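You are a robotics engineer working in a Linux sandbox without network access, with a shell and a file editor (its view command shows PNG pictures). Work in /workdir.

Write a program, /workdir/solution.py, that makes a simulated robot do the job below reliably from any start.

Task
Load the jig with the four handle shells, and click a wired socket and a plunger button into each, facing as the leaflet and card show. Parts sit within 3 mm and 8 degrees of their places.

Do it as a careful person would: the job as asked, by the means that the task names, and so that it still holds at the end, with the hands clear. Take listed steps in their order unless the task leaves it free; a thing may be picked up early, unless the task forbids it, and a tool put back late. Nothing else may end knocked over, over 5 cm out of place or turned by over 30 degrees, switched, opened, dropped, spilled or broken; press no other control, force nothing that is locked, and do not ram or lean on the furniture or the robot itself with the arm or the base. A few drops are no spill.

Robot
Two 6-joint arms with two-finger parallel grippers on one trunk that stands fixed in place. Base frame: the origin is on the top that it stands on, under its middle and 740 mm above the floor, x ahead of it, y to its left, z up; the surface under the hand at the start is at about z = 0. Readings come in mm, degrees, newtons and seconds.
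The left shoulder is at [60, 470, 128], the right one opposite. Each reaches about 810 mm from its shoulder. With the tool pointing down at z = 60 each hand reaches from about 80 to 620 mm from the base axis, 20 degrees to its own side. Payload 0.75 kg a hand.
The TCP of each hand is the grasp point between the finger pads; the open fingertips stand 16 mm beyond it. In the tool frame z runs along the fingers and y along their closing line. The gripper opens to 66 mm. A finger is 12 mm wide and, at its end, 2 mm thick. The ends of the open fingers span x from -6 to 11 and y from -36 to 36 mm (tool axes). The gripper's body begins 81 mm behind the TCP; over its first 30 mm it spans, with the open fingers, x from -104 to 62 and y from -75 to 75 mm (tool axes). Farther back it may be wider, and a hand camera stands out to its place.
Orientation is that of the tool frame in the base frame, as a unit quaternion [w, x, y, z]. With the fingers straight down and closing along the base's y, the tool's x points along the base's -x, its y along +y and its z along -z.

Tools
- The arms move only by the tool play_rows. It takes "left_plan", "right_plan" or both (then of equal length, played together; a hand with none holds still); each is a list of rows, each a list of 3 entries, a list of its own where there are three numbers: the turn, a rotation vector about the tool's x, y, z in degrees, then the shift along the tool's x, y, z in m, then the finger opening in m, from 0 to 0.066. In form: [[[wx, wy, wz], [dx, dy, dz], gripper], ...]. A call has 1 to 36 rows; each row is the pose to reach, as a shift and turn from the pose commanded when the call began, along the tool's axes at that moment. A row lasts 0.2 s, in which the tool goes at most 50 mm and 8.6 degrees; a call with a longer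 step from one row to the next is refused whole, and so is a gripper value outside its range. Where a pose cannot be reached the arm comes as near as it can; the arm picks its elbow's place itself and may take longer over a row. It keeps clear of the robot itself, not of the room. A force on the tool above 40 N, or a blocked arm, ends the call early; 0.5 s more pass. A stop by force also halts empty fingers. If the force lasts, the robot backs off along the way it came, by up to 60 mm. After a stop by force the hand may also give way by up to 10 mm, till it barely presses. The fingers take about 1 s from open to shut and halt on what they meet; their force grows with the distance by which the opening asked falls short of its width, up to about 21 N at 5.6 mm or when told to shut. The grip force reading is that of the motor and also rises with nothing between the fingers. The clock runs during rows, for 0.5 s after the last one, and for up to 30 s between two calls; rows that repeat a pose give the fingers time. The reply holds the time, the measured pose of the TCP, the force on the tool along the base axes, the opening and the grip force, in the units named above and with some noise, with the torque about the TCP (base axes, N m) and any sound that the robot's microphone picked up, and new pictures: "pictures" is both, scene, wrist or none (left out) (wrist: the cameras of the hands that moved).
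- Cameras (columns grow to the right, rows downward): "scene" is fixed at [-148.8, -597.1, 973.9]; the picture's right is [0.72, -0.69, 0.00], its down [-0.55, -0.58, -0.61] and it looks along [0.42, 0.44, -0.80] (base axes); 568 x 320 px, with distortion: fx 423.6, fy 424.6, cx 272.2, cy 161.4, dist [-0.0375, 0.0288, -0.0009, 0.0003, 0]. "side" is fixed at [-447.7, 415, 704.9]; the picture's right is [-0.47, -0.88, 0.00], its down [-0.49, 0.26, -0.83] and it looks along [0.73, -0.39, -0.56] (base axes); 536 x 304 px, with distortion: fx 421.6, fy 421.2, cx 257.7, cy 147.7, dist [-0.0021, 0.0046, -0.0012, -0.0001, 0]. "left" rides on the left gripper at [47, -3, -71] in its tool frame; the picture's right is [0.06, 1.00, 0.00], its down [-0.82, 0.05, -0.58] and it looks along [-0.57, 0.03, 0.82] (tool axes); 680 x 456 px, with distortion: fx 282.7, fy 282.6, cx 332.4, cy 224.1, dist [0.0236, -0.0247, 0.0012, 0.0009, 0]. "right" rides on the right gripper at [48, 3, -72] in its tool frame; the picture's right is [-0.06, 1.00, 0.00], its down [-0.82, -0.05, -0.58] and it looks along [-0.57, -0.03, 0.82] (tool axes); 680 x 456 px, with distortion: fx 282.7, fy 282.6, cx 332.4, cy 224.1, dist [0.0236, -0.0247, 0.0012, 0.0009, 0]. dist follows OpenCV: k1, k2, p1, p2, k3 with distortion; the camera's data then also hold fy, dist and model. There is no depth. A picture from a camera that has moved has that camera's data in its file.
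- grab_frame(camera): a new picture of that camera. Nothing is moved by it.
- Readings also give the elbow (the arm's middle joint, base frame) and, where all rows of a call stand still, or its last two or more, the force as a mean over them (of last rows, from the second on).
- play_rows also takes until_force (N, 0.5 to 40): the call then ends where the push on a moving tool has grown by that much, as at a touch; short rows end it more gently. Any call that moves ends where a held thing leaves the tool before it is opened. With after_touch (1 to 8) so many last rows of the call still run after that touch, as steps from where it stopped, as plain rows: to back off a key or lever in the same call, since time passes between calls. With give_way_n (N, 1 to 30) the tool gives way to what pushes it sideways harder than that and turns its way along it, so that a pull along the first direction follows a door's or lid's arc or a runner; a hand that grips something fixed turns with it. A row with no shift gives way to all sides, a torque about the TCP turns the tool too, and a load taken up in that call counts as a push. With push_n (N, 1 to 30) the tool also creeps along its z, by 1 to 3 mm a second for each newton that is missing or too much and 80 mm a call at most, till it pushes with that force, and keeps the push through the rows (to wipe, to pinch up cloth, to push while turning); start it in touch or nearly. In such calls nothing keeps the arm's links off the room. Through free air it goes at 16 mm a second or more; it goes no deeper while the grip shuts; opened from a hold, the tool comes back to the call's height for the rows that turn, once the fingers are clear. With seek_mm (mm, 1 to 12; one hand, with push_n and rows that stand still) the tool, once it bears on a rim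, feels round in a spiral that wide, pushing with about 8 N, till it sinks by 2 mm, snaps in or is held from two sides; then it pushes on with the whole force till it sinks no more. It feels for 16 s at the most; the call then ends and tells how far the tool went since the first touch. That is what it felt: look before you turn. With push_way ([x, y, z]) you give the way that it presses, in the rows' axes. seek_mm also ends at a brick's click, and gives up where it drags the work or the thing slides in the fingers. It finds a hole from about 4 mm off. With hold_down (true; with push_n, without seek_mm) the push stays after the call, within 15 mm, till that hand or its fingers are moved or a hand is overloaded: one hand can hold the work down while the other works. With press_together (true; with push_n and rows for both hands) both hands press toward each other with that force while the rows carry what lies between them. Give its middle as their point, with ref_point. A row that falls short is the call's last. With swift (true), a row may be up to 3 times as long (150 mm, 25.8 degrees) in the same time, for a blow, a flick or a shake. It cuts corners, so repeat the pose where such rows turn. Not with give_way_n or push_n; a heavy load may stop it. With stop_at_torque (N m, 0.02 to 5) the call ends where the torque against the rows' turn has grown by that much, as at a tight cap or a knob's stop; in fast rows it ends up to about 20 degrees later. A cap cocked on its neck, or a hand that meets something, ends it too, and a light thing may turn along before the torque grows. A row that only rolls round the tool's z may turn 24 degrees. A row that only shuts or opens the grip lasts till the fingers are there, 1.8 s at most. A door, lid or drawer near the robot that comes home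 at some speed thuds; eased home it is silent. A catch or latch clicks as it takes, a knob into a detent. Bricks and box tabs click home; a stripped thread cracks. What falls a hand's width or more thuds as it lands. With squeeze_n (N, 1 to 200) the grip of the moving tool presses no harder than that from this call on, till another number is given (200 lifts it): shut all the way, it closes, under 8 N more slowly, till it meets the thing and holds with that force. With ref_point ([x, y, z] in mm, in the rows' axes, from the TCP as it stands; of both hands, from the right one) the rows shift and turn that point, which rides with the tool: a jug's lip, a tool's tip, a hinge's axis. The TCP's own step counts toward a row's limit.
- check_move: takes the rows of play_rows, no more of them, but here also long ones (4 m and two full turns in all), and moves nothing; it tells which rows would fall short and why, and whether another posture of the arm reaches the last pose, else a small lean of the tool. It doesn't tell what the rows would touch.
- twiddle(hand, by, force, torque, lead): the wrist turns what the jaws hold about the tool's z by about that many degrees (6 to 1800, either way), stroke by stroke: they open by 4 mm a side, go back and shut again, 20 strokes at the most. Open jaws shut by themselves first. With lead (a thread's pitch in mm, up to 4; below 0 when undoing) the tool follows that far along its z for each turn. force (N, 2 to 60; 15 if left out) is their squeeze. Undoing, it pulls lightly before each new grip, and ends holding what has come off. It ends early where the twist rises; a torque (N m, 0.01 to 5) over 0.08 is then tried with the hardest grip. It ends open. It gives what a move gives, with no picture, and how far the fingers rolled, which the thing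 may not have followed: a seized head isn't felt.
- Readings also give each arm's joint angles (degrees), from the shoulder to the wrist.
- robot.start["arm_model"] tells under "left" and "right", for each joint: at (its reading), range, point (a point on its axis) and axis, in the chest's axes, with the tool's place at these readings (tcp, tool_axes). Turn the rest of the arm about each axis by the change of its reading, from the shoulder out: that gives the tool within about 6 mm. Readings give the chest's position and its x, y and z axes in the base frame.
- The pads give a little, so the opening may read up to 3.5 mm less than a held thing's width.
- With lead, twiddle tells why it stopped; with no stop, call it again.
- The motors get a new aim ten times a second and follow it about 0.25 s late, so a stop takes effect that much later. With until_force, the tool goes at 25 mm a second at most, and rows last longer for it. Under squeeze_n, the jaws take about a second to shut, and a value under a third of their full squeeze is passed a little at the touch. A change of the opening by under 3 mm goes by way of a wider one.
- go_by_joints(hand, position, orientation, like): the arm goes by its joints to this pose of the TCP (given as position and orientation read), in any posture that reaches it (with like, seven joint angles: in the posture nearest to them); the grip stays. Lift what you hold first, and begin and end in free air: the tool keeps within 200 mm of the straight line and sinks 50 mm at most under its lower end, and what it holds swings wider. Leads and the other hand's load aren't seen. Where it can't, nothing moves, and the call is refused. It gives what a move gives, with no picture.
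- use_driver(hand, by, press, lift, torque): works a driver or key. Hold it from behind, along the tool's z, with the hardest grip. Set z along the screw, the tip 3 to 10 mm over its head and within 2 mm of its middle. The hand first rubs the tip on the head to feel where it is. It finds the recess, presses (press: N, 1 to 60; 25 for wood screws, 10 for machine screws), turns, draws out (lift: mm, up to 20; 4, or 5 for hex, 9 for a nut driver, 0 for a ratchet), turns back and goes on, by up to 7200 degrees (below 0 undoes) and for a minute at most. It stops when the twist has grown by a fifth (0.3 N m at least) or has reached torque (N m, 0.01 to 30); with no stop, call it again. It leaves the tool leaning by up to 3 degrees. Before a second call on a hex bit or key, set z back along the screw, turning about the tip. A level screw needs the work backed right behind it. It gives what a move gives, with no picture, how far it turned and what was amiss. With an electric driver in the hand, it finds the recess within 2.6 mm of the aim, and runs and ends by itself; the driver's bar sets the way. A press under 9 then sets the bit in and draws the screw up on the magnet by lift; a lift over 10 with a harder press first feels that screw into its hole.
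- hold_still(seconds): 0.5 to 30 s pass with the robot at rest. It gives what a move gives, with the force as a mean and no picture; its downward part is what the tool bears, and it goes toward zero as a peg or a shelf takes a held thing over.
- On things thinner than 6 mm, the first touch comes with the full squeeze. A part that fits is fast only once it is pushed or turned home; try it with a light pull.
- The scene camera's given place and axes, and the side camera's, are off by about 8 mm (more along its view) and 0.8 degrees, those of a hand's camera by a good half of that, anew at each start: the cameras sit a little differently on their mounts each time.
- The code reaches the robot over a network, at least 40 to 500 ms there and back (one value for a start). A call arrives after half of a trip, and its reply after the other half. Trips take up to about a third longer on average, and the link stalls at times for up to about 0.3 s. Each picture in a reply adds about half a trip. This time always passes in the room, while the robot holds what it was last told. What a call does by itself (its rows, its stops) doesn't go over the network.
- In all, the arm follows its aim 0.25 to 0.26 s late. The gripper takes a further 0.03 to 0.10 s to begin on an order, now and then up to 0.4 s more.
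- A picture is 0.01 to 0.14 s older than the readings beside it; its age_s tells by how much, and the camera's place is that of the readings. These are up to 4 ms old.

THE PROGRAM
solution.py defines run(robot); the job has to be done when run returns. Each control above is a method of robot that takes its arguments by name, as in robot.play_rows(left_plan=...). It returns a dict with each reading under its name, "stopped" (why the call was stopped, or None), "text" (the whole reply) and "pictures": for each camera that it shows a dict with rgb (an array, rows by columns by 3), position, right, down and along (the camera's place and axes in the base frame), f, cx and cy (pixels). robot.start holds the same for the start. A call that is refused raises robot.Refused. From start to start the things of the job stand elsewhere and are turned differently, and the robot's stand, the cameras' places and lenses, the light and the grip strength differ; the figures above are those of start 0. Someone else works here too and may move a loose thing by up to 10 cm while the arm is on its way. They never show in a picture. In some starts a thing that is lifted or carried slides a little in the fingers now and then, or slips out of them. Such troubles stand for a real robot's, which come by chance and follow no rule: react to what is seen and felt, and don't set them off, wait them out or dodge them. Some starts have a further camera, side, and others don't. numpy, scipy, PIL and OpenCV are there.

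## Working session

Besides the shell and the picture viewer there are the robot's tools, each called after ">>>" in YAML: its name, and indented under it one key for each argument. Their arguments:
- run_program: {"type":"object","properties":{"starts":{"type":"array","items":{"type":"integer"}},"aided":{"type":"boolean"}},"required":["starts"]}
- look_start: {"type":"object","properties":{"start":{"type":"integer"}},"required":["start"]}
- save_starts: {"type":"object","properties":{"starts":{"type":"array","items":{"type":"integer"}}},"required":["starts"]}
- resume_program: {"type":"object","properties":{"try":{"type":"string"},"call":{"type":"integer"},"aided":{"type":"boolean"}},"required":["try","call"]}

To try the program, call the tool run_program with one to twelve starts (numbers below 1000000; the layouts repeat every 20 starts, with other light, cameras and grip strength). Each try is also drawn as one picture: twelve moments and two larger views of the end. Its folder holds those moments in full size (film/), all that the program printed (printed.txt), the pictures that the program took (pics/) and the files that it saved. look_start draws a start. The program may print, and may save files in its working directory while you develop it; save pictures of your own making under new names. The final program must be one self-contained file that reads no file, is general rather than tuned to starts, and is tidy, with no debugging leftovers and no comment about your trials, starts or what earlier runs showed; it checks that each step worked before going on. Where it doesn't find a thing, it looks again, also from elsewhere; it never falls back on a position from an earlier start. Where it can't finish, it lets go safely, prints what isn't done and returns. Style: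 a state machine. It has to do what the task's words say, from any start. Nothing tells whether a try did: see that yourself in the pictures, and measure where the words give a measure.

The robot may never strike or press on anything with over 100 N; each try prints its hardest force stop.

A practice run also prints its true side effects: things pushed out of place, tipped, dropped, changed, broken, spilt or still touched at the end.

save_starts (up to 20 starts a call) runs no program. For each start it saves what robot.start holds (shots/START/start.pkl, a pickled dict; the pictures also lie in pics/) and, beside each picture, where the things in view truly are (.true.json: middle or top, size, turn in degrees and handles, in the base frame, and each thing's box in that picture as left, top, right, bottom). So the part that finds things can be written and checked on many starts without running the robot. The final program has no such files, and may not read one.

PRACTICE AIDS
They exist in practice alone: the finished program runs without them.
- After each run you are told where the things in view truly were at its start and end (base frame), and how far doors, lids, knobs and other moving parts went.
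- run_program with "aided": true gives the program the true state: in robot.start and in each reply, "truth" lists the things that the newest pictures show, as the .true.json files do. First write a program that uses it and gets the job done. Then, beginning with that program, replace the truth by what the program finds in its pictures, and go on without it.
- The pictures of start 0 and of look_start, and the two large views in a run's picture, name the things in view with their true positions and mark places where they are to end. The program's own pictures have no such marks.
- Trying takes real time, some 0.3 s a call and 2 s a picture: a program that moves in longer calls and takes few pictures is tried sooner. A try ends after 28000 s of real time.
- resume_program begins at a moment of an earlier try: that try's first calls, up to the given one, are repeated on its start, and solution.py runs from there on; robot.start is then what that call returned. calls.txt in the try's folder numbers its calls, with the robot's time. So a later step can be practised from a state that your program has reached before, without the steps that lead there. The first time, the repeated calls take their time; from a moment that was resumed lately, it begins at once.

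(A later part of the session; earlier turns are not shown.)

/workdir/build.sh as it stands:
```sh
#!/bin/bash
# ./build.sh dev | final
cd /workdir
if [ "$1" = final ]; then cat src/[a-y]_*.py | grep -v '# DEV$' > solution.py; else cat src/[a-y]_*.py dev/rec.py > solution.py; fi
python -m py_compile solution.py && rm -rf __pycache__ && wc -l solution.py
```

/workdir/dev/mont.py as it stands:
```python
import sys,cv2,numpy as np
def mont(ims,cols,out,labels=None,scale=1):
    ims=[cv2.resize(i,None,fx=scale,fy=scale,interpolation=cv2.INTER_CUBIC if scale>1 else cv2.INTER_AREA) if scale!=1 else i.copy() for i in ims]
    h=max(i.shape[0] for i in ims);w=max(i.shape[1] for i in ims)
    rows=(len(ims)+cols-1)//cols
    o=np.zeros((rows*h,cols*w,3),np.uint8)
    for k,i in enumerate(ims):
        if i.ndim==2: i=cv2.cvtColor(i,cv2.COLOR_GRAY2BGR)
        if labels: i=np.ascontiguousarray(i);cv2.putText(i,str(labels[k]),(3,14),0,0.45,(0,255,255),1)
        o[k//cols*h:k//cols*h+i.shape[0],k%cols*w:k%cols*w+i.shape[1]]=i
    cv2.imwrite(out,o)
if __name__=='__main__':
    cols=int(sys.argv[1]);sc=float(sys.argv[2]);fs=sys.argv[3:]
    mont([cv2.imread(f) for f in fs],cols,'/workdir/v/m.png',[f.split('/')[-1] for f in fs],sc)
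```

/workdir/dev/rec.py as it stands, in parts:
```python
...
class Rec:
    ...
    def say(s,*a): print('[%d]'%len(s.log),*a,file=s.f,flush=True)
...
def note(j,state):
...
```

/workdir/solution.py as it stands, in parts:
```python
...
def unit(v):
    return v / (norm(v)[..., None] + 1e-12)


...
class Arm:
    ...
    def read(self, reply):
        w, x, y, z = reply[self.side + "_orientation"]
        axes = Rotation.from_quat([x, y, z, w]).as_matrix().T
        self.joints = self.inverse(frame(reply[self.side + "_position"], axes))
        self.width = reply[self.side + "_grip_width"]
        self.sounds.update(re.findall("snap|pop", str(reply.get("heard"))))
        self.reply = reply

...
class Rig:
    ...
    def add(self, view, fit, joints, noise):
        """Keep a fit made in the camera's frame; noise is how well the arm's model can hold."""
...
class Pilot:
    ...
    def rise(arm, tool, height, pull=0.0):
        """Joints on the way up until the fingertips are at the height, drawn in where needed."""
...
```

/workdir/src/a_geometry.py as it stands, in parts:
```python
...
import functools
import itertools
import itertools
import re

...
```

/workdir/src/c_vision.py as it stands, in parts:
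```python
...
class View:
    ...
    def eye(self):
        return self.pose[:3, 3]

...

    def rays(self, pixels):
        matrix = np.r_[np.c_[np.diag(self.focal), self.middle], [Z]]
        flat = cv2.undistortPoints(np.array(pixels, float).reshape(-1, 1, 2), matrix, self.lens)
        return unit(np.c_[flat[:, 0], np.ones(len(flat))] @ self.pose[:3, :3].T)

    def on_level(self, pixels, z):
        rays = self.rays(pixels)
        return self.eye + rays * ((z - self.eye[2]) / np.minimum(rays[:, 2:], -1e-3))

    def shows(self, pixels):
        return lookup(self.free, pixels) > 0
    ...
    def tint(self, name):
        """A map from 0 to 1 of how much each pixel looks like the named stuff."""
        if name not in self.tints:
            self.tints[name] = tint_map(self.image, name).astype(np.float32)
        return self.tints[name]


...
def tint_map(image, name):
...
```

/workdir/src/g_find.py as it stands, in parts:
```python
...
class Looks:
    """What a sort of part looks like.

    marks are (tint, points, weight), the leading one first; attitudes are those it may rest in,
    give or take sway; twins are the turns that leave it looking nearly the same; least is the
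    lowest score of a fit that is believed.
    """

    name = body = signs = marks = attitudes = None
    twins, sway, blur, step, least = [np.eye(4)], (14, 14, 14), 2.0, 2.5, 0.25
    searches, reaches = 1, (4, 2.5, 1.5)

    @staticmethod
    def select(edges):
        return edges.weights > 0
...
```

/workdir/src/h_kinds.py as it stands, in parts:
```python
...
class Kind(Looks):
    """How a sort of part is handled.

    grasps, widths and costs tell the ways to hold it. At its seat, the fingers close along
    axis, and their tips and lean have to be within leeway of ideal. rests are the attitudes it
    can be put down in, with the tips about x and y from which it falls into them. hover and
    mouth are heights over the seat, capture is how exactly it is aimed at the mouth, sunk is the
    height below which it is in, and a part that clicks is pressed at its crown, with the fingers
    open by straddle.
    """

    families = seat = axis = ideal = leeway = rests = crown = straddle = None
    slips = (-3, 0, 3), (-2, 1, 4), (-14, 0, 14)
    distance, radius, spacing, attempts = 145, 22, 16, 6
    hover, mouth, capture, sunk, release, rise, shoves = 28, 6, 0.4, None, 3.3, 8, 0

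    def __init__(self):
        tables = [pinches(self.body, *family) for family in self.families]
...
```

```bash
cd /workdir && sed -n 311,600p src/k_job.py
```

```text
            arm.glide(goal @ move(z=-0.6 * kind.hover))
            arm.glide(goal @ move(z=-0.36 * kind.hover))
            arm.settle(goal @ move(z=-0.36 * kind.hover), 0.8, 2.5, 3)
            arm.glide(goal @ move(z=-3), learn=False)
            arm.creep(-arm.miss(goal @ move(z=-0.6)))
            arm.settle(goal, 0.8, 0.8, 3)
        miss = twist_of(move(*-TIP) @ inv(goal) @ arm.tool @ move(*TIP))
        if norm(miss[:3]) > 0.12 * kind.radius + 0.5:
            raise Trouble(f"the fingers don't get around the {kind.name}")
        arm.grip(0)
        say('  grasp miss', miss[:3], 'width', arm.width)  # DEV
        if not plan.width - (7.5 if is_skew(plan.grasp) else 3) < arm.width < plan.width + 1.2:
            arm.grip(max(plan.opening, arm.width + 5))
            raise Trouble(f"the {kind.name} is not gripped as it should be")
        self.held = inv(plan.grasp @ move(miss[0], 0, miss[2]))
        self.plan = plan._replace(width=min(plan.width, arm.width + 1.5))
        arm.lift(8)
        self.pilot.clear(arm)
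        self.see_held()
        return self.carry

    def carry(self):
        """Take the part over its place, which is planned anew if the grip no longer suits it."""
        part, plan, bench = self.part, self.plan, self.bench
        grasp = inv(self.held)
        planner = Planner(bench, self.pilot, part, self.nest)
        if not planner.still_suits(plan, grasp):
            offer = Offer(plan.arm, grasp[None], [plan.width], np.array([plan.opening]), np.zeros(1))
            self.plan = plan = planner.plan([offer], self.aside, 1.3)
            say('  replan', told(plan, part))  # DEV
        goal = plan.place @ grasp
        load = apply(self.held, part.body.feet)
        self.pilot.travel(plan.arm, move(z=part.kind.hover) @ goal, planner.relief, load, goal)
        return self.set_down if plan.nest is None else self.insert

    def let_go(self, spare, rise):
        """Open the fingers by so much and draw them back."""
        arm = self.plan.arm
        self.part.pose, self.held = arm.tool @ self.held, None
        arm.grip(arm.width + spare)
        try:
            arm.glide(move(z=rise / 4) @ arm.tool @ move(z=-0.75 * rise), learn=False)
        except Unreachable:
            self.pilot.clear(arm)

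    def set_down(self):
        """Put the part on the table, to grip it anew."""
        arm, part, kind = self.plan.arm, self.part, self.part.kind
        self.see_held()
        goal = self.plan.place @ inv(self.held)
        hand = apply(goal, fingers(round(arm.width)).corners)[:, 2].min()
        goal = move(z=max(-hand, 0)) @ goal
        for height in (14, 7, 3, 0.5, -0.8):
            arm.glide(move(z=height) @ goal, learn=height > 2)
        say('  down', twist_of(inv(self.plan.place) @ arm.tool @ self.held)[:3])  # DEV
        self.let_go(max(self.plan.opening - arm.width, 8), 0.6 * kind.hover)
        rests = [move(*part.pose[:2, 3]) @ turn(Z, yaw) @ lowered(rest[0], part.body)
                 for rest in kind.rests for yaw in range(0, 360, 3)]
        part.pose = rests[angle_between(np.array(rests), part.pose).argmin()]
        part.put_at.append(part.centre)
        part.failures += len(part.put_at) > 3
        return self.choose if self.aside or len(part.put_at) > 3 else self.look

    def aim(self):
        """Find the held part and its seat in one picture."""
        view, kind, nest = self.see_held(), self.part.kind, self.plan.nest
        self.seat = (self.see_nest if kind.crown is None else self.shell_in)(view, nest) @ kind.seat
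        if kind.misfit(inv(self.held)) > 1.4:
            raise Trouble(f"the {kind.name} has slid too far in the fingers")
        return self.seat @ inv(self.held)

    def descend(self, goal, steps):
        """Go down by these steps at most, steering back when the part is pushed aside."""
        arm, snaps = self.plan.arm, self.sounds["snap"]
        for step in steps:
            miss = arm.miss(goal)
            say('   at', miss, self.sounds['snap'])  # DEV
            if self.sounds["snap"] == snaps:
                arm.creep(-np.r_[miss[:2], np.clip(miss[2], 0.9, step)])

    def sink(self, goal):
        """Take the part from the mouth of its seat to the bottom. Returns whether it is in."""
        arm, kind = self.plan.arm, self.part.kind
        for steps in ([0.32 * kind.mouth] * 4, [1, 1], [1, 1]):
            self.descend(goal, steps)
            for _ in range(kind.shoves):
                if not self.sounds["snap"] and arm.miss(goal)[2] < 0.6 * kind.mouth:
                    arm.shove(2.5)
            if not self.sounds["snap"]:
                goal = self.aim()
            tool = inv(self.seat) @ arm.tool
            offset = (tool @ self.held)[:3, 3]
            say('   end', offset, 'h%.1f' % apply(tool, TIP)[2], self.sounds['snap'])  # DEV
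            if self.sounds["snap"] or kind.is_in(offset, apply(tool, TIP)):
                return True
            if offset[2] > 0.85 * kind.mouth:
                break
        return False

    def insert(self):
        """Lower the part into its seat; where it lands on a rim, lift it and aim again."""
        arm, kind = self.plan.arm, self.part.kind
        goal = self.aim()
        self.sounds.clear()
        with self.pilot.heading_for(arm, goal):
            for offset in DITHER[:kind.attempts]:
                for height in (kind.mouth + 12, kind.mouth + 5):
                    arm.glide(move(z=height) @ goal)
                goal = move(*offset) @ self.aim()
                arm.creep(-arm.miss(move(z=kind.mouth + 2) @ goal))
                arm.creep(-arm.miss(move(z=kind.mouth) @ goal))
                arm.settle(move(z=kind.mouth) @ goal, kind.capture, 1.6, 6)
                if self.sink(goal):
                    return self.release
                arm.glide(move(z=kind.mouth + 19) @ goal, learn=False)
        self.bench.misses[self.plan.nest] += 1
        self.bench.ghosts.append((None, self.seat[:3, 3]))
        self.doubtful = kind.crown is None
        self.suspect = None if kind.crown is None else self.nest
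        raise Trouble(f"the {kind.name} doesn't go into its place")

    def release(self):
        """Let go in the seat. Open fingers can wedge in a shell and lift it; then they try again."""
        arm, kind, held = self.plan.arm, self.part.kind, self.held
        goal = self.seat @ inv(held)
        self.part.nest = None if kind.crown is None else self.nest
        for share in (1, 0.8, 0.65, 0.65):
            self.let_go(share * kind.release, kind.rise)
            if not kind.straddle:
                break
            arm.grip(kind.straddle)
            say('   shut', arm.width, 'h%.1f' % apply(inv(self.seat) @ arm.tool, TIP)[2], self.sounds['snap'])  # DEV
            if arm.width < kind.straddle + 1.5:
                break
            self.held = held
            arm.grip(0)
            self.descend(goal, [2.2] * 5)
        else:
            self.let_go(0.65 * kind.release, 2 * kind.rise)
        return self.check_shell if kind.crown is None else self.press

    def has_clicked(self):
        return self.sounds["snap"] > self.sounds["pop"]

    def press(self):
        """Press the part until it is heard to click; its neighbour too, if something came loose."""
        part, shell = self.part, self.bench.nests[self.nest]
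        part.pose = shell.pose @ part.kind.seat
        for offset in POKES[part.failures % 2]:
            for kind in [part.kind] + shell.fitted * (self.sounds["pop"] > 0):
                if not self.has_clicked():
                    self.poke(kind, offset)
        if not self.has_clicked():
            raise Trouble(f"the {part.kind.name} doesn't click")
        self.bench.loose.remove(part)
        shell.fitted.append(part.kind)
        return self.choose

    def poke(self, kind, offset):
        """One light push from straight above; a push with any drag tilts the part."""
        arm, attitude = Planner(self.bench, self.pilot, self.part, self.nest).presser()

        def tool_on(shell):
            return move(*apply(shell @ kind.seat, kind.crown + [*offset, 0])) @ attitude @ move(*-TIP)

        goal = tool_on(self.bench.nest(self.nest))
        if norm(arm.miss(goal)[:2]) > 6 or angle_between(arm.tool, goal) > 30:
            self.pilot.travel(arm, move(z=26) @ goal, self.bench.relief(), onward=goal)
        with self.pilot.heading_for(arm, goal):
            arm.glide(move(z=21) @ goal)
            if arm.opening != kind.straddle:
                arm.grip(kind.straddle)
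            arm.glide(move(z=14) @ goal)
            goal = tool_on(self.shell_in(arm.photograph(), self.nest))
            arm.glide(move(z=7) @ goal)
            arm.settle(move(z=6) @ goal, 0.45, 2, 6)
            arm.creep(-arm.miss(move(z=3) @ goal))
            for depth in (arm.miss(goal)[2] + 1.5, 2.5, 3):
                say('   press', np.r_[(inv(self.bench.nest(self.nest))[:3, :3] @ arm.miss(goal))], self.sounds['snap'], arm.side)  # DEV
                if not self.has_clicked():
                    arm.creep(-depth * Z)
            say('   press', np.r_[(inv(self.bench.nest(self.nest))[:3, :3] @ arm.miss(goal))], self.sounds['snap'], arm.side)  # DEV
            arm.lift(12)

    def check_seat(self):
        """See whether a part that hasn't clicked still stands in its seat."""
        part, kind, views = self.part, self.part.kind, []
        for _ in range(3):
            views.append(self.view_of(apply(part.pose, kind.crown), 140, views, None, 8))
            shell = self.shell_in(views[-1], self.nest)
            fits = [kind.fit(shell @ kind.seat @ nudge(np.array(lean, float)), views[-1:], [Thing(SHELL, shell)],
                             (1, 1, 1, 5, 5, 5), (7, 4, 2.5, 1.5)) for lean in LEANS]
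            fit = max(fits, key=Fit.merit)
            say('  seated %.2f n %d' % (fit.score, fit.count), twist_of(inv(shell @ kind.seat) @ fit.pose))  # DEV
            if fit.score > 0.45 and fit.count > 40:
                part.pose = fit.pose
                if part.failures % 3 != 2:
                    return self.press
                part.nest = None
                return self.pick
        part.nest = None
        return self.look

    def check_shell(self):
        """A shell that only waits in another nest stays among the loose parts."""
        bench, part, nest = self.bench, self.part, self.plan.nest
        part.pose = bench.nest(nest)
        if nest != self.nest:
            part.put_at.append(part.centre)
            return self.look
        bench.loose.remove(part)
        bench.nests[nest], self.suspect = part, nest
        return self.check_nest

    def check_nest(self):
        nest, self.suspect = self.suspect, None
        if not self.sits_well(nest):
            self.unseat(nest)
        return self.choose

    def unseat(self, nest):
        shell, self.bench.nests[nest] = self.bench.nests[nest], None
        print(f"the shell doesn't sit in nest {nest + 1}")
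        for part in self.bench.loose:
            part.nest = None if part.nest == nest else part.nest
        shell.failures += 1
        self.bench.loose.append(shell)

    def inspect(self):
        """At the end, see that all shells still sit in their nests."""
        self.inspections += 1
        amiss = [k for k, shell in enumerate(self.bench.nests) if shell and not self.sits_well(k)]
        for nest in amiss:
            self.unseat(nest)
        return self.choose if amiss and self.inspections < 4 else None

    def recover(self):
        """After trouble: rise, put down what is still held, and choose again."""
        part = self.part
        if part is not None:
            part.failures += 1
        if self.held is not None:
            arm = self.plan.arm
            arm.grip(0)
            part.pose = arm.tool @ self.held
            if arm.width < self.plan.width / 2 - 0.5:
                self.lose()
            elif part.failures > MOST_FAILURES + 1:
                self.put_down_here()
        for arm in self.arms:
            self.pilot.clear(arm)
        if self.held is None:
            return self.choose
        self.aside, self.plan = True, self.plan._replace(place=None)
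        return self.carry

    def lose(self):
        """The part has left the fingers: it may have dropped into its seat, or else below them."""
        part, self.held = self.part, None
        seat = self.bench.nest(self.nest) @ part.kind.seat
        if part.kind.crown is not None and self.bench.nests[self.nest] and norm((part.pose - seat)[:2, 3]) < 8:
            part.pose, part.nest = seat, self.nest
            self.sounds.clear()
        else:
            part.pose = lowered(part.pose, part.body)

    def put_down_here(self):
        """Lower the held part onto whatever is below it, and let go."""
        arm = self.plan.arm
        with contextlib.suppress(Trouble):
            points = np.vstack([apply(self.held, self.part.body.feet), finger_cloud(round(arm.width))])
            arm.lift(1 - self.bench.relief(without=self.part).gap(arm.tool, points, 1))
        self.let_go(8, 18)

    def finish(self):
        """Let go, move the hands clear and tell what isn't done."""
        with contextlib.suppress(Trouble, self.robot.Refused):
            if self.held is not None:
                self.put_down_here()
        for arm in self.arms:
            with contextlib.suppress(Trouble, self.robot.Refused):
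                self.pilot.clear(arm)
                self.pilot.park(arm, self.bench.relief())
        missing = [f"nest {k + 1} has no {kind.name}" for k, shell in enumerate(self.bench.nests)
                   for kind in self.kinds if shell is None or kind not in [shell.kind] + shell.fitted]
        print("Not done: " + "; ".join(missing) if missing else "All four shells are loaded and fitted.")


def run(robot):
    Job(robot).run()
```

```bash
cd /workdir && cp -r src dev/src_v5 && python - <<'E'
import re
def sub(f,a,b):
    s=open(f).read(); assert s.count(a)==1,(f,a,s.count(a)); open(f,'w').write(s.replace(a,b))
sub('src/a_geometry.py','import itertools\nimport itertools\n','import itertools\n')
sub('src/g_find.py','''    marks are (tint, points, weight), the leading one first; attitudes are those it may rest in,
    give or take sway; twins are the turns that leave it looking nearly the same; least is the
    lowest score of a fit that is believed.
''','''    signs are the tints that give it away, in patches as large as blur; marks are (tint, points,
    weight), the leading one first; attitudes are those it may rest in, give or take sway; twins
    are the turns that leave it looking nearly the same. Up to searches attitudes are tried at a
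    place, each fitted with these reaches (pixels); least is the lowest score that is believed.
''')
sub('src/h_kinds.py','''    grasps, widths and costs tell the ways to hold it. At its seat, the fingers close along
    axis, and their tips and lean have to be within leeway of ideal. rests are the attitudes it
    can be put down in, with the tips about x and y from which it falls into them. hover and
    mouth are heights over the seat, capture is how exactly it is aimed at the mouth, sunk is the
    height below which it is in, and a part that clicks is pressed at its crown, with the fingers
    open by straddle.
''','''    It is looked at from distance, takes up radius, and lies at least spacing from its like.
    grasps, widths and costs tell the ways to hold it, and slips how it may slide when held.
    rests are the attitudes it can be put down in, with the tips about x and y from which it
    falls into them. At its seat, the fingers close along axis, and their tips and lean have to be
    within leeway of ideal. hover and mouth are heights over the seat, capture is how exactly it
    is aimed at the mouth in each of its attempts, shoves help it down, and sunk is the height
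    below which it is in. The fingers then open by release and draw back by rise. A part that
    clicks is pressed at its crown, with the fingers open by straddle.
''')
E
./build.sh final && python - <<'E'
import ast,re,collections
src=open('/workdir/solution.py').read()
t=ast.parse(src)
words=collections.Counter(re.findall(r'[A-Za-z_]\w*',re.sub(r'""".*?"""','',src,flags=re.S)))
names=set()
for n in ast.walk(t):
    if isinstance(n,(ast.FunctionDef,ast.ClassDef)): names.add(n.name)
    if isinstance(n,ast.Name) and isinstance(n.ctx,ast.Store): names.add(n.id)
    if isinstance(n,ast.Attribute) and isinstance(n.ctx,ast.Store): names.add(n.attr)
    if isinstance(n,ast.arg): names.add(n.arg)
    if isinstance(n,ast.alias): names.add(n.asname or n.name)
print([n for n in names if words[n]<2])
# unused locals / args
for f in ast.walk(t):
    if isinstance(f,ast.FunctionDef):
        st={n.id for n in ast.walk(f) if isinstance(n,ast.Name) and isinstance(n.ctx,ast.Store)}|{a.arg for a in f.args.args}
        ld={n.id for n in ast.walk(f) if isinstance(n,ast.Name) and isinstance(n.ctx,ast.Load)}
        u=st-ld-{'_','self'}
        if u: print(f.name,u)
E
grep -n "#" solution.py | grep -v "# ---"; cat dev/rec.py; ls runs | tail -12; cat runs/035_start137/printed.txt | tail; tail -5 runs/035_start137/dev.txt
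```

```text
2402 solution.py
['on_level']
is_in {'tip'}
191:# The way in which each material's colour stands out from what is around it.
311:# The hand behind the fingers: rail, camera, bracket and wrist.
628:        # Where friction leaves each joint, from its command, after a move down or up.
856:    # For each arm: six joints, the camera's shift and turn, and the shift of the arm's base.
958:            # The nests repeat, so the fit has to beat those that lie one nest aside.
1028:    # The height of a route, how far the arm tucks in, and how far the hand is drawn in as it rises.
1220:                    # A part that is seen end on explains less of the picture.
1504:        # The screws of the jig look like buttons that lie sunk in its plate.
1828:# Tool poses from which a hand camera sees its half of the table: x, y, z, yaw and pitch.
1849:        # Places of things that were seen but not recognised, and those that were looked at since.
1851:        # Whether the table, or the shell of a nest, may not be as it is taken to be.
1853:        # The part at hand, its nest, whether it only goes aside, and its pose in the fingers.

import pickle, time, traceback
class Rec:
    def __init__(s,robot): s._r=robot;s.start=robot.start;s.Refused=robot.Refused;s.log=[];s.snaps=[];s.f=open('dev.txt','w')
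    pending=None
    def __getattr__(s,name):
        def call(**k):
            try: r=getattr(s._r,name)(**k)
            except s.Refused as e:
                s.log.append((name,k,e.args));s.say('REFUSED',name,e);raise
            s.log.append((name,k,{**r,'pictures':{c:{a:b for a,b in p.items() if a!='rgb'} for c,p in (r.get('pictures') or {}).items()}} if isinstance(r,dict) else r))
            return r
        return call
    def say(s,*a): print('[%d]'%len(s.log),*a,file=s.f,flush=True)
    def close(s): import resource;s.say('rss',resource.getrusage(0).ru_maxrss//1024,'cpu',time.process_time());pickle.dump((s.start,s.log,s.snaps),open('log.pkl','wb'))
np.set_printoptions(suppress=True,precision=2,linewidth=170)
_run=run
def run(robot):
    global say
    r=Rec(robot);say=r.say
    if RESUME:
        start,log,snaps=pickle.load(open(f'/workdir/runs/{RESUME[0]}/log.pkl','rb'))
        if not snaps: snaps=pickle.load(open(f'/workdir/runs/{RESUME[0]}/snaps.pkl','rb'))
        r.now=robot.start;r.start=start;r.pending=[s for s in snaps if s['call']==RESUME[1]][RESUME[2] if len(RESUME)>2 else 0];r.log=log[:RESUME[1]]
    try: _run(r)
    except SystemExit: pass
    except Exception: traceback.print_exc()
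    finally: r.close()
def brief(t): return '%s y%.0f up %s'%(t.centre.round(1),yaw_of(t.pose),t.pose[2,:3])
def told(p,part):
    g=p.grasp;return '%s cost %.1f w %.1f/%.1f tip %s back %s camx %s slant %.0f/%.0f -> nest %s %s ease %.2f'%(p.arm.side,p.cost,p.width,p.opening,apply(g,TIP).round(1),-g[:3,2],g[:3,0].round(1),180-tilt_of(part.pose@g),180-tilt_of(p.place@g),p.nest,brief(Thing(part.body,p.place)),p.arm.joints_for(p.place@g)[2])

RESUME=None;LIMIT=2000
ARMF=('errors','mount','base','lags','command','heading','opening','joints','width')
def note(j,state):
    r=j.robot;b=j.bench;K={k.name:k for k in j.kinds};FX=[f for f,_ in b.FIXTURES]
    if r.pending:
        s,r.pending=r.pending,None
        for a,d in zip(j.arms,s['arms']): a.__dict__.update(d)
        j.rig.jig=s['jig'];b.jig=Thing(JIG,s['jig']);b.fixtures={FX[i]:Thing(FX[i],p) for i,p in s['fix']}
        b.ground=Relief(b.feet+[b.jig]+list(b.fixtures.values()));P=[]
        for n,pose,f,put,fit,*ne in s['parts']: p=Part(K[n],pose);p.nest=ne[0] if ne else None;p.failures,p.put_at,p.fitted=f,put,[K[x] for x in fit];P.append(p)
        g=lambda i:None if i is None else P[i]
        b.loose,b.nests,j.part=[P[i] for i in s['loose']],[g(i) for i in s['nests']],g(s['part'])
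        b.misses=s['misses'];j.__dict__.update(s['job']);j.plan=s['plan'] and Plan(s['plan'][0],j.arms[s['plan'][1]],*s['plan'][2:])
        j.pilot.parked={j.arms[i] for i in s['parked']};state=getattr(j,s['state']);j.rig.sightings_of=lambda *a,**k:9
        if 'HOOK' in globals(): return HOOK(j)
    if len(r.log)>LIMIT: raise SystemExit
    say('==', state.__name__, j.part and j.part.kind.name, j.nest, j.plan and j.plan.arm.side)
    if b.jig is not None:
        P=list({id(p):p for p in b.loose+b.nests+[j.part] if p}.values());ix=lambda p:None if p is None else P.index(p)
        r.snaps.append(pickle.loads(pickle.dumps(dict(call=len(r.log),state=state.__name__,arms=[{k:getattr(a,k) for k in ARMF} for a in j.arms],jig=b.jig.pose,
          fix=[(FX.index(f),t.pose) for f,t in b.fixtures.items()],parts=[(p.kind.name,p.pose,p.failures,p.put_at,[k.name for k in p.fitted],p.nest) for p in P],
          loose=[ix(p) for p in b.loose],nests=[ix(p) for p in b.nests],part=ix(j.part),misses=b.misses,job={k:getattr(j,k) for k in ('surveys','nest','aside','held','seat')},
          plan=j.plan and (j.plan[0],j.arms.index(j.plan[1]),*j.plan[2:]),parked=[j.arms.index(a) for a in j.pilot.parked]))))
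    return state
034_start115
034_start116
034_start118
034_start119
035_start120
035_start121
035_start123
035_start125
035_start126
035_start127
035_start137
035_start138
[0] == survey None None None
[82] rig [319.51  55.05  -0.16  -0.27  -0.08   0.33   0.25  -2.18   3.77  -1.25   1.44  13.73  -0.25  -0.1    0.07  -1.97   0.37   0.06  -0.62  -0.08  -0.17   1.36   0.61  -2.56
   0.88   4.11  -0.75  -0.33   0.08  -0.17   1.96  -0.37  -0.23] [(10, 4), (8, 4)]
```

```bash
cd /workdir && cat dev/lib.py dev/r8.py dev/w1.py | head -120; ls runs/035_start137 runs/035_start137/pics | head -20; free -m; dmesg 2>/dev/null | tail -5
```

```text
import sys,glob,pickle,os,time
sys.path.insert(0,'/workdir/dev')
from mont import mont
for f in sorted(glob.glob('/workdir/src/[a-y]*_*.py')): exec(compile(open(f).read(),f,'exec'),globals())
np.set_printoptions(suppress=True,precision=2,linewidth=170)
OUT='/workdir/v/m.png'
class Fake:
    class Refused(Exception): pass
    def __init__(s,start): s.start=start
def draw(view,uvs=(),c=None,r=None,k=2,gam=1,mask=False):
    im=view.rgb[:,:,::-1].copy();x0=y0=0
    if mask: im[view.free==0]=im[view.free==0]//2+np.array([0,0,90],np.uint8)
    if c is not None:
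        x0,y0=int(c[0]-r),int(c[1]-r);im=cv2.warpAffine(im,np.float32([[1,0,-x0],[0,1,-y0]]),(2*r,2*r))
    im=cv2.resize((255*(im/255.)**gam).astype(np.uint8),None,fx=k,fy=k,interpolation=cv2.INTER_CUBIC)
    for uv,col in zip(uvs,[(0,255,255),(0,0,255),(255,255,0),(255,0,255),(0,255,0)]*9):
        for u in np.reshape(uv,(-1,2)): cv2.circle(im,tuple((((u-[x0,y0]+.5)*k-.5)*8).round().astype(int).tolist()),4,col,-1,cv2.LINE_AA,3)
    return im
def load(run):
    d=sorted(glob.glob(f'/workdir/runs/{run}*'))[-1];start,log,extra=pickle.load(open(d+'/log.pkl','rb'))
    files=sorted((f for f in glob.glob(d+'/pics/*.png') if not os.path.basename(f).startswith('000')),key=lambda f:int(os.path.basename(f).split('_')[0]))
    n=len(files)-sum(len(r['pictures']) for _,_,r in log if isinstance(r,dict));n=min(n,0)
    for name,k,r in log:
        if isinstance(r,dict):
            for c in r['pictures']: r['pictures'][c]['file']=files[max(n,0)];assert n<0 or c in files[n][-10:],(c,files[n]);n+=1
    return start,log,extra
def withrgb(p): return {**p,'rgb':cv2.imread(p['file'])[:,:,::-1].copy()}
def restored(run):
    start,values=pickle.load(open('/workdir/dev/st7.pkl','rb'));arms=[Arm(Fake(start),s) for s in ('left','right')];rig=Rig(arms)
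    for a,own in zip(arms,values[3:].reshape(2,15)): a.errors,a.base=own[:6].copy(),move(*own[12:]);a.mount=a.told_mount@nudge(own[6:12])
    rig.jig=move(*values[:2],10)@turn(Z,values[2])
    d=sorted(glob.glob(f'/workdir/runs/{run}*'))[-1];s,log,tags=pickle.load(open(d+'/log.pkl','rb'))
    files=sorted(f for f in glob.glob(d+'/pics/*.png'))[-len(tags):];V=[]
    for (i,side,tag),f in zip(tags,files):
        r=log[i][2];v=View(withrgb({**r['pictures'][side],'file':f}),arms[side=='right'],r[side+'_grip_width']);v.tag=tag;V.append(v)
    return arms,rig,V
shell_sel=lambda e:(e.outward[:,2]>.5)&(e.points[:,2]>4)
from w1 import *
import json,time
def truth(run): return json.load(open(glob.glob(f'/workdir/shots/{int(run[9:])%20}/pics/*scene*.true.json')[0]))['things']
for run in sys.argv[1:]:
    w=World(run);call=w.snaps[0]['call'];j=w.job(call);b=j.bench;views=[w.view(j,c) for c in w.calls(0,call)];T=[t for t in truth(run) if 'shell' in t['name']];k=j.kinds[0]
    b.loose=[];print(run,[(t['centre'],t['yaw']) for t in T])
    tall=b.feet+[Thing(POST,move())]+[t for body,t in b.fixtures.items() if body in (LEAFLET,CARD)]
    for h in k.hints([v.without(tall) for v in views],count=5):
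        f=k.identify(h,views,b.ground,b.screens(h))
        print('  ',h.round(),f and (lib.brief(Thing(SHELL,f.pose)),round(float(f.score),2),round(f.count),round(float(f.likeness),2)))
from lib import *
import lib;exec(open('/workdir/dev/rec.py').read(),lib.__dict__);lib.say=lambda *a:None
class World:
    def __init__(s,run):
        s.start,s.log,s.snaps=load(run)
        if not s.snaps: s.snaps=pickle.load(open(f'/workdir/runs/{run}/snaps.pkl','rb'))
    def job(s,call,state=None):
        sn=[x for x in s.snaps if x['call']<=call and state in (None,x['state'])][-1];r=Fake(s.start);r.pending=sn;r.log=[];r.snaps=[];j=Job(r);lib.note(j,j.choose);j.sn=sn;return j
    def view(s,j,call):
        r=s.log[call-1][2];side=list(r['pictures'])[0];a=j.arms[side=='right'];a.read(r);return View(withrgb(r['pictures'][side]),a,a.width)
    def calls(s,lo=0,hi=1e9): return [i+1 for i,(n,k,r) in enumerate(s.log) if isinstance(r,dict) and r['pictures'] and lo<i+1<=hi]
runs/035_start137:
dev.txt
pics
printed.txt
solution.py

runs/035_start137/pics:
000_left.json
000_left.png
000_right.json
000_right.png
000_scene.json
000_scene.png
000_side.json
000_side.png
007_left.json
007_left.png
010_left.json
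010_left.png
013_left.json
               total        used        free      shared  buff/cache   available
Mem:            3984         270        3785          13         104        3714
Swap:              0           0           0
```

```bash
cd /workdir && python - <<'E'
def sub(f,a,b):
    s=open(f).read(); assert s.count(a)==1,(f,a,s.count(a)); open(f,'w').write(s.replace(a,b))
sub('src/c_vision.py','''            self.tints[name] = tint_map(self.image, name).astype(np.float32)
        return self.tints[name]
''','''            self.tints[name] = (255 * tint_map(self.image, name)).round().astype(np.uint8)
        return self.tints[name] * np.float32(1 / 255)
''')
sub('src/c_vision.py','''    def on_level(self, pixels, z):
        rays = self.rays(pixels)
        return self.eye + rays * ((z - self.eye[2]) / np.minimum(rays[:, 2:], -1e-3))

''','')
E
grep -n "\.rays(\|\.rgb" src/*.py; cd dev && python mem.py 035_start120
```

```text
src/c_vision.py:7:        self.rgb = picture["rgb"]
src/c_vision.py:8:        self.image = cv2.GaussianBlur(self.rgb.astype(np.float32), (0, 0), 0.6)
src/c_vision.py:14:        self.free = np.zeros(self.rgb.shape[:2], np.uint8)
loaded 96 peak 97 cpu 0.6
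job 140 peak 159 cpu 1.3
views 24 241 peak 241 cpu 1.7
fixtures 303 peak 303 cpu 4.8
handle shell 328 peak 361 cpu 13.4
wired socket 337 peak 378 cpu 19.4
plunger button 368 peak 408 cpu 40.4
[[-12.0, -378.0, 39.0], [137.0, -311.0, 15.0], [371.0, 283.0, 39.0], [245.0, -367.0, 27.0], [205.0, -295.0, 9.0], [-52.0, 294.0, 15.0], [249.0, -345.0, 33.0]]
strays 368 peak 408 cpu 41.7
handle shell [102.9  59.7  14.2] y-104 up [0.01 0.   1.  ]
handle shell [573.6 274.4  13.2] y103 up [0. 0. 1.]
handle shell [314.2  83.8  24.2] y-86 up [ 0.05 -0.01  1.  ]
handle shell [458.5 231.7  23.8] y-97 up [ 0.   -0.03  1.  ]
wired socket [ 181.3 -121.1    3.2] y-42 up [0.48 0.02 0.88]
wired socket [234.9   1.6   6.7] y-146 up [0.22 0.   0.97]
wired socket [148.3 -65.6   2.4] y-0 up [0.48 0.01 0.88]
wired socket [ 458.3 -236.8    0.8] y179 up [ 0.48 -0.03  0.88]
plunger button [ 235.6 -406.7    9.2] y-173 up [ 0.07 -0.04  1.  ]
plunger button [ 477.4 -282.9    7.5] y30 up [-0.01 -0.    1.  ]
plunger button [ 441.6 -429.     8.4] y10 up [0.   0.03 1.  ]
plunger button [324.7 -51.8  19.7] y134 up [-0.01 -0.01  1.  ]
```

```bash
cd /workdir && python - <<'E'
def sub(f,a,b):
    s=open(f).read(); assert s.count(a)==1,(f,a,s.count(a)); open(f,'w').write(s.replace(a,b))
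sub('src/c_vision.py','''    def rays(self, pixels):
        matrix = np.r_[np.c_[np.diag(self.focal), self.middle], [Z]]
        flat = cv2.undistortPoints(np.array(pixels, float).reshape(-1, 1, 2), matrix, self.lens)
        return unit(np.c_[flat[:, 0], np.ones(len(flat))] @ self.pose[:3, :3].T)

''','')
E
./build.sh final && cp solution.py dev/final_v1.py && grep -c "say(\|note(\|DEV\|traceback\|pickle" solution.py; python - <<'E'
import ast,re,collections
src=open('/workdir/solution.py').read()
t=ast.parse(src)
used={n.attr for n in ast.walk(t) if isinstance(n,ast.Attribute) and isinstance(n.ctx,ast.Load)}|{n.id for n in ast.walk(t) if isinstance(n,ast.Name) and isinstance(n.ctx,ast.Load)}
d=set()
for n in ast.walk(t):
    if isinstance(n,(ast.FunctionDef,ast.ClassDef)): d.add(n.name)
    if isinstance(n,ast.Name) and isinstance(n.ctx,ast.Store): d.add(n.id)
    if isinstance(n,ast.Attribute) and isinstance(n.ctx,ast.Store): d.add(n.attr)
print(d-used)
E
```

```text
2393 solution.py
0
{'_'}
```

>>> run_program:
  starts: [142,148,149,150,151,157]

```text
start 142: the program ran to its end; ended at 1373 s after 899 calls; force stops 0; side effects: none; picture: runs/036_start142/film.png
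truly, at the start (base frame, mm): handle shell middle [100.0, 261.0, 14.0], turned -147.0 degrees; handle shell middle [239.0, 335.0, 24.0], turned -159.0 degrees; handle shell middle [363.0, 384.0, 24.0], turned -3.0 degrees; handle shell middle [367.0, 189.0, 19.0], turned 61.0 degrees; wired socket middle [428.0, -235.0, 2.0], turned 61.0 degrees; plunger button middle [399.0, 3.0, 10.0], turned 112.0 degrees; wired socket middle [133.0, -253.0, 2.0], turned -81.0 degrees; plunger button middle [109.0, -91.0, 10.0], turned 167.0 degrees; wired socket middle [346.0, -82.0, 7.0], turned 2.0 degrees; plunger button middle [176.0, 15.0, 4.0], turned 91.0 degrees; wired socket middle [237.0, -294.0, 2.0], turned -172.0 degrees; plunger button middle [268.0, -311.0, 10.0], turned 158.0 degrees; long parts block middle [282.0, -204.0, 14.0], turned -93.0 degrees; narrow foam tray middle [300.0, 348.0, 8.0], turned -92.0 degrees; leaflet middle [597.0, 110.0, 133.0], turned -92.0 degrees; detail card middle [602.0, -258.0, 133.0], turned -94.0 degrees
truly, at the end (base frame, mm): handle shell middle [267.0, 19.0, 24.0], turned 0.0 degrees; handle shell middle [267.0, 92.0, 24.0], turned 0.0 degrees; handle shell middle [266.0, 164.0, 24.0], turned 0.0 degrees; handle shell middle [267.0, -53.0, 24.0], turned 0.0 degrees; wired socket middle [277.0, 96.0, 20.0], turned 1.0 degrees; plunger button middle [287.0, 78.0, 21.0], turned 0.0 degrees; plunger button middle [287.0, 5.0, 21.0], turned 0.0 degrees; wired socket middle [276.0, 168.0, 20.0], turned 0.0 degrees; plunger button middle [286.0, 150.0, 21.0], turned 0.0 degrees; plunger button middle [286.0, -67.0, 21.0], turned 1.0 degrees; narrow foam tray middle [300.0, 348.0, 8.0], turned -92.0 degrees; long parts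 block middle [282.0, -204.0, 14.0], turned -93.0 degrees; detail card middle [602.0, -258.0, 133.0], turned -94.0 degrees
All four shells are loaded and fitted.

start 148: the program ran to its end; ended at 1435 s after 1008 calls; force stops 0; side effects: none; picture: runs/036_start148/film.png
truly, at the start (base frame, mm): handle shell middle [212.0, 216.0, 24.0], turned -82.0 degrees; handle shell middle [394.0, 105.0, 14.0], turned -160.0 degrees; handle shell middle [59.0, 183.0, 14.0], turned -1.0 degrees; handle shell middle [425.0, 335.0, 14.0], turned -179.0 degrees; wired socket middle [221.0, -386.0, 2.0], turned -51.0 degrees; plunger button middle [244.0, -25.0, 20.0], turned 178.0 degrees; wired socket middle [400.0, -216.0, 2.0], turned 157.0 degrees; plunger button middle [131.0, -174.0, 10.0], turned 46.0 degrees; wired socket middle [329.0, -130.0, 7.0], turned -25.0 degrees; plunger button middle [312.0, -65.0, 20.0], turned 149.0 degrees; wired socket middle [246.0, -188.0, 12.0], turned -89.0 degrees; plunger button middle [226.0, -64.0, 20.0], turned -162.0 degrees; narrow foam tray middle [313.0, 226.0, 8.0], turned -86.0 degrees; long parts block middle [282.0, -304.0, 14.0], turned -93.0 degrees; leaflet middle [596.0, -31.0, 133.0], turned -85.0 degrees; detail card middle [541.0, -423.0, 133.0], turned -78.0 degrees
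truly, at the end (base frame, mm): handle shell middle [267.0, -9.0, 24.0], turned -1.0 degrees; handle shell middle [268.0, -152.0, 24.0], turned 0.0 degrees; handle shell middle [267.0, -81.0, 24.0], turned 0.0 degrees; handle shell middle [268.0, 64.0, 24.0], turned 0.0 degrees; wired socket middle [277.0, -148.0, 20.0], turned 0.0 degrees; plunger button middle [287.0, 50.0, 21.0], turned -1.0 degrees; wired socket middle [276.0, -5.0, 20.0], turned 0.0 degrees; plunger button middle [287.0, -95.0, 21.0], turned 0.0 degrees; plunger button middle [288.0, -166.0, 21.0], turned 0.0 degrees; wired socket middle [277.0, -76.0, 20.0], turned -2.0 degrees; plunger button middle [286.0, -23.0, 21.0], turned 0.0 degrees; detail card middle [541.0, -423.0, 133.0], turned -78.0 degrees; long parts block middle [282.0, -304.0, 14.0], turned -93.0 degrees; narrow foam tray middle [313.0, 226.0, 8.0], turned -86.0 degrees
pick: there is no way to handle a plunger button where it is
pick: the right arm has no free way to a pose
pick: the right arm has no free way to a pose
All four shells are loaded and fitted.

start 149: the program ran to its end; ended at 1466 s after 984 calls; force stops 0; side effects: none; picture: runs/036_start149/film.png
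truly, at the start (base frame, mm): handle shell middle [133.0, -38.0, 14.0], turned -1.0 degrees; handle shell middle [320.0, 305.0, 24.0], turned -94.0 degrees; handle shell middle [458.0, 116.0, 14.0], turned -104.0 degrees; handle shell middle [396.0, 313.0, 24.0], turned 72.0 degrees; wired socket middle [161.0, -109.0, 2.0], turned -43.0 degrees; plunger button middle [342.0, -370.0, 10.0], turned -37.0 degrees; plunger button middle [403.0, -110.0, 4.0], turned -78.0 degrees; wired socket middle [394.0, -370.0, 2.0], turned -98.0 degrees; plunger button middle [488.0, 7.0, 10.0], turned 35.0 degrees; wired socket middle [210.0, -323.0, 2.0], turned -72.0 degrees; plunger button middle [166.0, -199.0, 10.0], turned 174.0 degrees; narrow foam tray middle [354.0, 301.0, 8.0], turned -91.0 degrees; long parts block middle [332.0, -254.0, 14.0], turned -93.0 degrees; leaflet middle [650.0, 31.0, 133.0], turned -90.0 degrees; detail card middle [574.0, -426.0, 133.0], turned -76.0 degrees
truly, at the end (base frame, mm): handle shell middle [316.0, -103.0, 24.0], turned 0.0 degrees; handle shell middle [316.0, 42.0, 24.0], turned 0.0 degrees; handle shell middle [317.0, -31.0, 24.0], turned 0.0 degrees; handle shell middle [318.0, 113.0, 24.0], turned 0.0 degrees; wired socket middle [326.0, 47.0, 20.0], turned -2.0 degrees; plunger button middle [336.0, -45.0, 21.0], turned 0.0 degrees; wired socket middle [327.0, 119.0, 20.0], turned -2.0 degrees; plunger button middle [336.0, -117.0, 21.0], turned 0.0 degrees; wired socket middle [326.0, -98.0, 20.0], turned -2.0 degrees; plunger button middle [337.0, 100.0, 21.0], turned 0.0 degrees; wired socket middle [326.0, -27.0, 20.0], turned 1.0 degrees; plunger button middle [336.0, 28.0, 21.0], turned 0.0 degrees; narrow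 foam tray middle [354.0, 302.0, 8.0], turned -91.0 degrees; detail card middle [574.0, -426.0, 133.0], turned -76.0 degrees; long parts block middle [332.0, -254.0, 14.0], turned -93.0 degrees
pick: the plunger button is not where it was
All four shells are loaded and fitted.

start 150: the program ran to its end; ended at 1245 s after 863 calls; force stops 0; side effects: none; picture: runs/036_start150/film.png
truly, at the start (base frame, mm): handle shell middle [158.0, -39.0, 19.0], turned -122.0 degrees; handle shell middle [174.0, 104.0, 21.0], turned -154.0 degrees; handle shell middle [392.0, 108.0, 14.0], turned -150.0 degrees; handle shell middle [383.0, 275.0, 24.0], turned -84.0 degrees; wired socket middle [412.0, -257.0, 2.0], turned -58.0 degrees; plunger button middle [116.0, -258.0, 10.0], turned -103.0 degrees; wired socket middle [171.0, -225.0, 14.0], turned 150.0 degrees; plunger button middle [112.0, -147.0, 10.0], turned 141.0 degrees; wired socket middle [414.0, -42.0, 2.0], turned 12.0 degrees; plunger button middle [365.0, -156.0, 10.0], turned 149.0 degrees; wired socket middle [306.0, -394.0, 2.0], turned -85.0 degrees; plunger button middle [232.0, -266.0, 22.0], turned 75.0 degrees; long parts block middle [236.0, -260.0, 14.0], turned -93.0 degrees; narrow foam tray middle [283.0, 256.0, 8.0], turned -80.0 degrees; leaflet middle [588.0, -33.0, 133.0], turned -86.0 degrees; detail card middle [542.0, -456.0, 133.0], turned -87.0 degrees
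truly, at the end (base frame, mm): handle shell middle [267.0, -154.0, 24.0], turned 0.0 degrees; handle shell middle [267.0, -81.0, 24.0], turned 0.0 degrees; handle shell middle [267.0, -9.0, 24.0], turned 0.0 degrees; handle shell middle [267.0, 63.0, 24.0], turned 0.0 degrees; wired socket middle [277.0, -148.0, 20.0], turned -3.0 degrees; plunger button middle [287.0, -95.0, 21.0], turned 0.0 degrees; wired socket middle [276.0, -5.0, 20.0], turned 2.0 degrees; plunger button middle [287.0, 49.0, 21.0], turned -1.0 degrees; wired socket middle [276.0, 67.0, 20.0], turned -1.0 degrees; plunger button middle [286.0, -23.0, 21.0], turned 0.0 degrees; wired socket middle [277.0, -76.0, 20.0], turned 0.0 degrees; plunger button middle [287.0, -167.0, 21.0], turned -1.0 degrees; detail card middle [542.0, -456.0, 133.0], turned -87.0 degrees; narrow foam tray middle [283.0, 256.0, 8.0], turned -80.0 degrees; long parts block middle [236.0, -260.0, 14.0], turned -93.0 degrees
insert: the wired socket has slid too far in the fingers
insert: the wired socket has slid too far in the fingers
release: the right arm didn't get to a pose: stopped in row 3 (right hand): the held thing left the tool; the commanded pose is now the measured one
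All four shells are loaded and fitted.

start 151: the program ran to its end; ended at 1703 s after 971 calls; force stops 0; side effects: none; picture: runs/036_start151/film.png
truly, at the start (base frame, mm): handle shell middle [328.0, 164.0, 24.0], turned -156.0 degrees; handle shell middle [213.0, 95.0, 19.0], turned 107.0 degrees; handle shell middle [276.0, 335.0, 24.0], turned 152.0 degrees; handle shell middle [504.0, 374.0, 14.0], turned 43.0 degrees; wired socket middle [286.0, 49.0, 16.0], turned -55.0 degrees; plunger button middle [364.0, 18.0, 20.0], turned -113.0 degrees; wired socket middle [447.0, -268.0, 8.0], turned -19.0 degrees; plunger button middle [300.0, -183.0, 10.0], turned 93.0 degrees; wired socket middle [236.0, -333.0, 2.0], turned -142.0 degrees; plunger button middle [205.0, -159.0, 10.0], turned 117.0 degrees; wired socket middle [161.0, -206.0, 2.0], turned 88.0 degrees; plunger button middle [361.0, -12.0, 20.0], turned 108.0 degrees; narrow foam tray middle [274.0, 323.0, 8.0], turned -101.0 degrees; long parts block middle [356.0, -299.0, 14.0], turned -89.0 degrees; leaflet middle [625.0, -3.0, 133.0], turned -90.0 degrees; detail card middle [618.0, -401.0, 133.0], turned -69.0 degrees
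truly, at the end (base frame, mm): handle shell middle [316.0, -103.0, 24.0], turned 0.0 degrees; handle shell middle [317.0, -31.0, 24.0], turned 1.0 degrees; handle shell middle [317.0, 41.0, 24.0], turned 0.0 degrees; handle shell middle [317.0, 114.0, 24.0], turned 0.0 degrees; wired socket middle [327.0, 119.0, 20.0], turned -2.0 degrees; plunger button middle [337.0, 100.0, 21.0], turned 0.0 degrees; plunger button middle [336.0, -116.0, 21.0], turned 0.0 degrees; wired socket middle [325.0, -99.0, 20.0], turned 3.0 degrees; plunger button middle [337.0, -44.0, 21.0], turned 1.0 degrees; wired socket middle [326.0, 46.0, 20.0], turned -1.0 degrees; plunger button middle [336.0, 28.0, 21.0], turned 1.0 degrees; narrow foam tray middle [274.0, 323.0, 8.0], turned -101.0 degrees; long parts block middle [356.0, -299.0, 14.0], turned -89.0 degrees; detail card middle [618.0, -401.0, 133.0], turned -69.0 degrees
All four shells are loaded and fitted.

start 157: the program ran to its end; ended at 1475 s after 1019 calls; force stops 0; side effects: none; picture: runs/036_start157/film.png
truly, at the start (base frame, mm): handle shell middle [201.0, 68.0, 19.0], turned 169.0 degrees; handle shell middle [111.0, 250.0, 14.0], turned -102.0 degrees; handle shell middle [436.0, 159.0, 14.0], turned -84.0 degrees; handle shell middle [392.0, 439.0, 14.0], turned 9.0 degrees; wired socket middle [201.0, -121.0, 2.0], turned -78.0 degrees; plunger button middle [342.0, -54.0, 20.0], turned 144.0 degrees; wired socket middle [213.0, -78.0, 8.0], turned 68.0 degrees; plunger button middle [437.0, -120.0, 10.0], turned 6.0 degrees; wired socket middle [285.0, 42.0, 14.0], turned -86.0 degrees; plunger button middle [327.0, -3.0, 20.0], turned -81.0 degrees; wired socket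 middle [475.0, 25.0, 2.0], turned -153.0 degrees; plunger button middle [420.0, -309.0, 10.0], turned 99.0 degrees; long parts block middle [332.0, -204.0, 14.0], turned -93.0 degrees; narrow foam tray middle [288.0, 320.0, 8.0], turned -81.0 degrees; leaflet middle [630.0, 51.0, 133.0], turned -91.0 degrees; detail card middle [551.0, -326.0, 133.0], turned -83.0 degrees
truly, at the end (base frame, mm): handle shell middle [317.0, -53.0, 24.0], turned 0.0 degrees; handle shell middle [318.0, 19.0, 24.0], turned 0.0 degrees; handle shell middle [316.0, 91.0, 24.0], turned 0.0 degrees; handle shell middle [316.0, 163.0, 24.0], turned 0.0 degrees; wired socket middle [327.0, -47.0, 20.0], turned -2.0 degrees; plunger button middle [336.0, 78.0, 21.0], turned 0.0 degrees; wired socket middle [327.0, 23.0, 20.0], turned 0.0 degrees; plunger button middle [337.0, 5.0, 21.0], turned 2.0 degrees; wired socket middle [326.0, 97.0, 20.0], turned -2.0 degrees; plunger button middle [336.0, 150.0, 21.0], turned -1.0 degrees; wired socket middle [326.0, 169.0, 20.0], turned -2.0 degrees; plunger button middle [337.0, -66.0, 21.0], turned 0.0 degrees; narrow foam tray middle [288.0, 320.0, 8.0], turned -81.0 degrees; detail card middle [551.0, -326.0, 133.0], turned -83.0 degrees; long parts block middle [332.0, -204.0, 14.0], turned -93.0 degrees
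pick: the fingers don't get around the plunger button
pick: the handle shell is not where it was
All four shells are loaded and fitted.
```

```bash
cd /workdir && cat > dev/last.py <<'E'
import sys,glob,os,cv2,numpy as np
rows=[]
for run in sys.argv[1:]:
    fs=sorted((f for f in glob.glob(f'/workdir/runs/{run}/pics/*.png')),key=lambda f:int(os.path.basename(f).split('_')[0]))[-4:]
    ims=[]
    for f in fs:
        im=cv2.imread(f)[30:290,170:510];im=(255*(im/255.)**0.8).astype(np.uint8);im=cv2.resize(im,None,fx=1.4,fy=1.4,interpolation=cv2.INTER_CUBIC)
        cv2.putText(im,run[9:]+' '+os.path.basename(f)[:-4],(4,16),0,0.5,(0,255,255),1);ims.append(im)
    rows.append(np.hstack(ims))
cv2.imwrite('/workdir/v/m.png',np.vstack(rows))
E
python dev/last.py 036_start142 036_start148 036_start151
```

```text
(no output)
```

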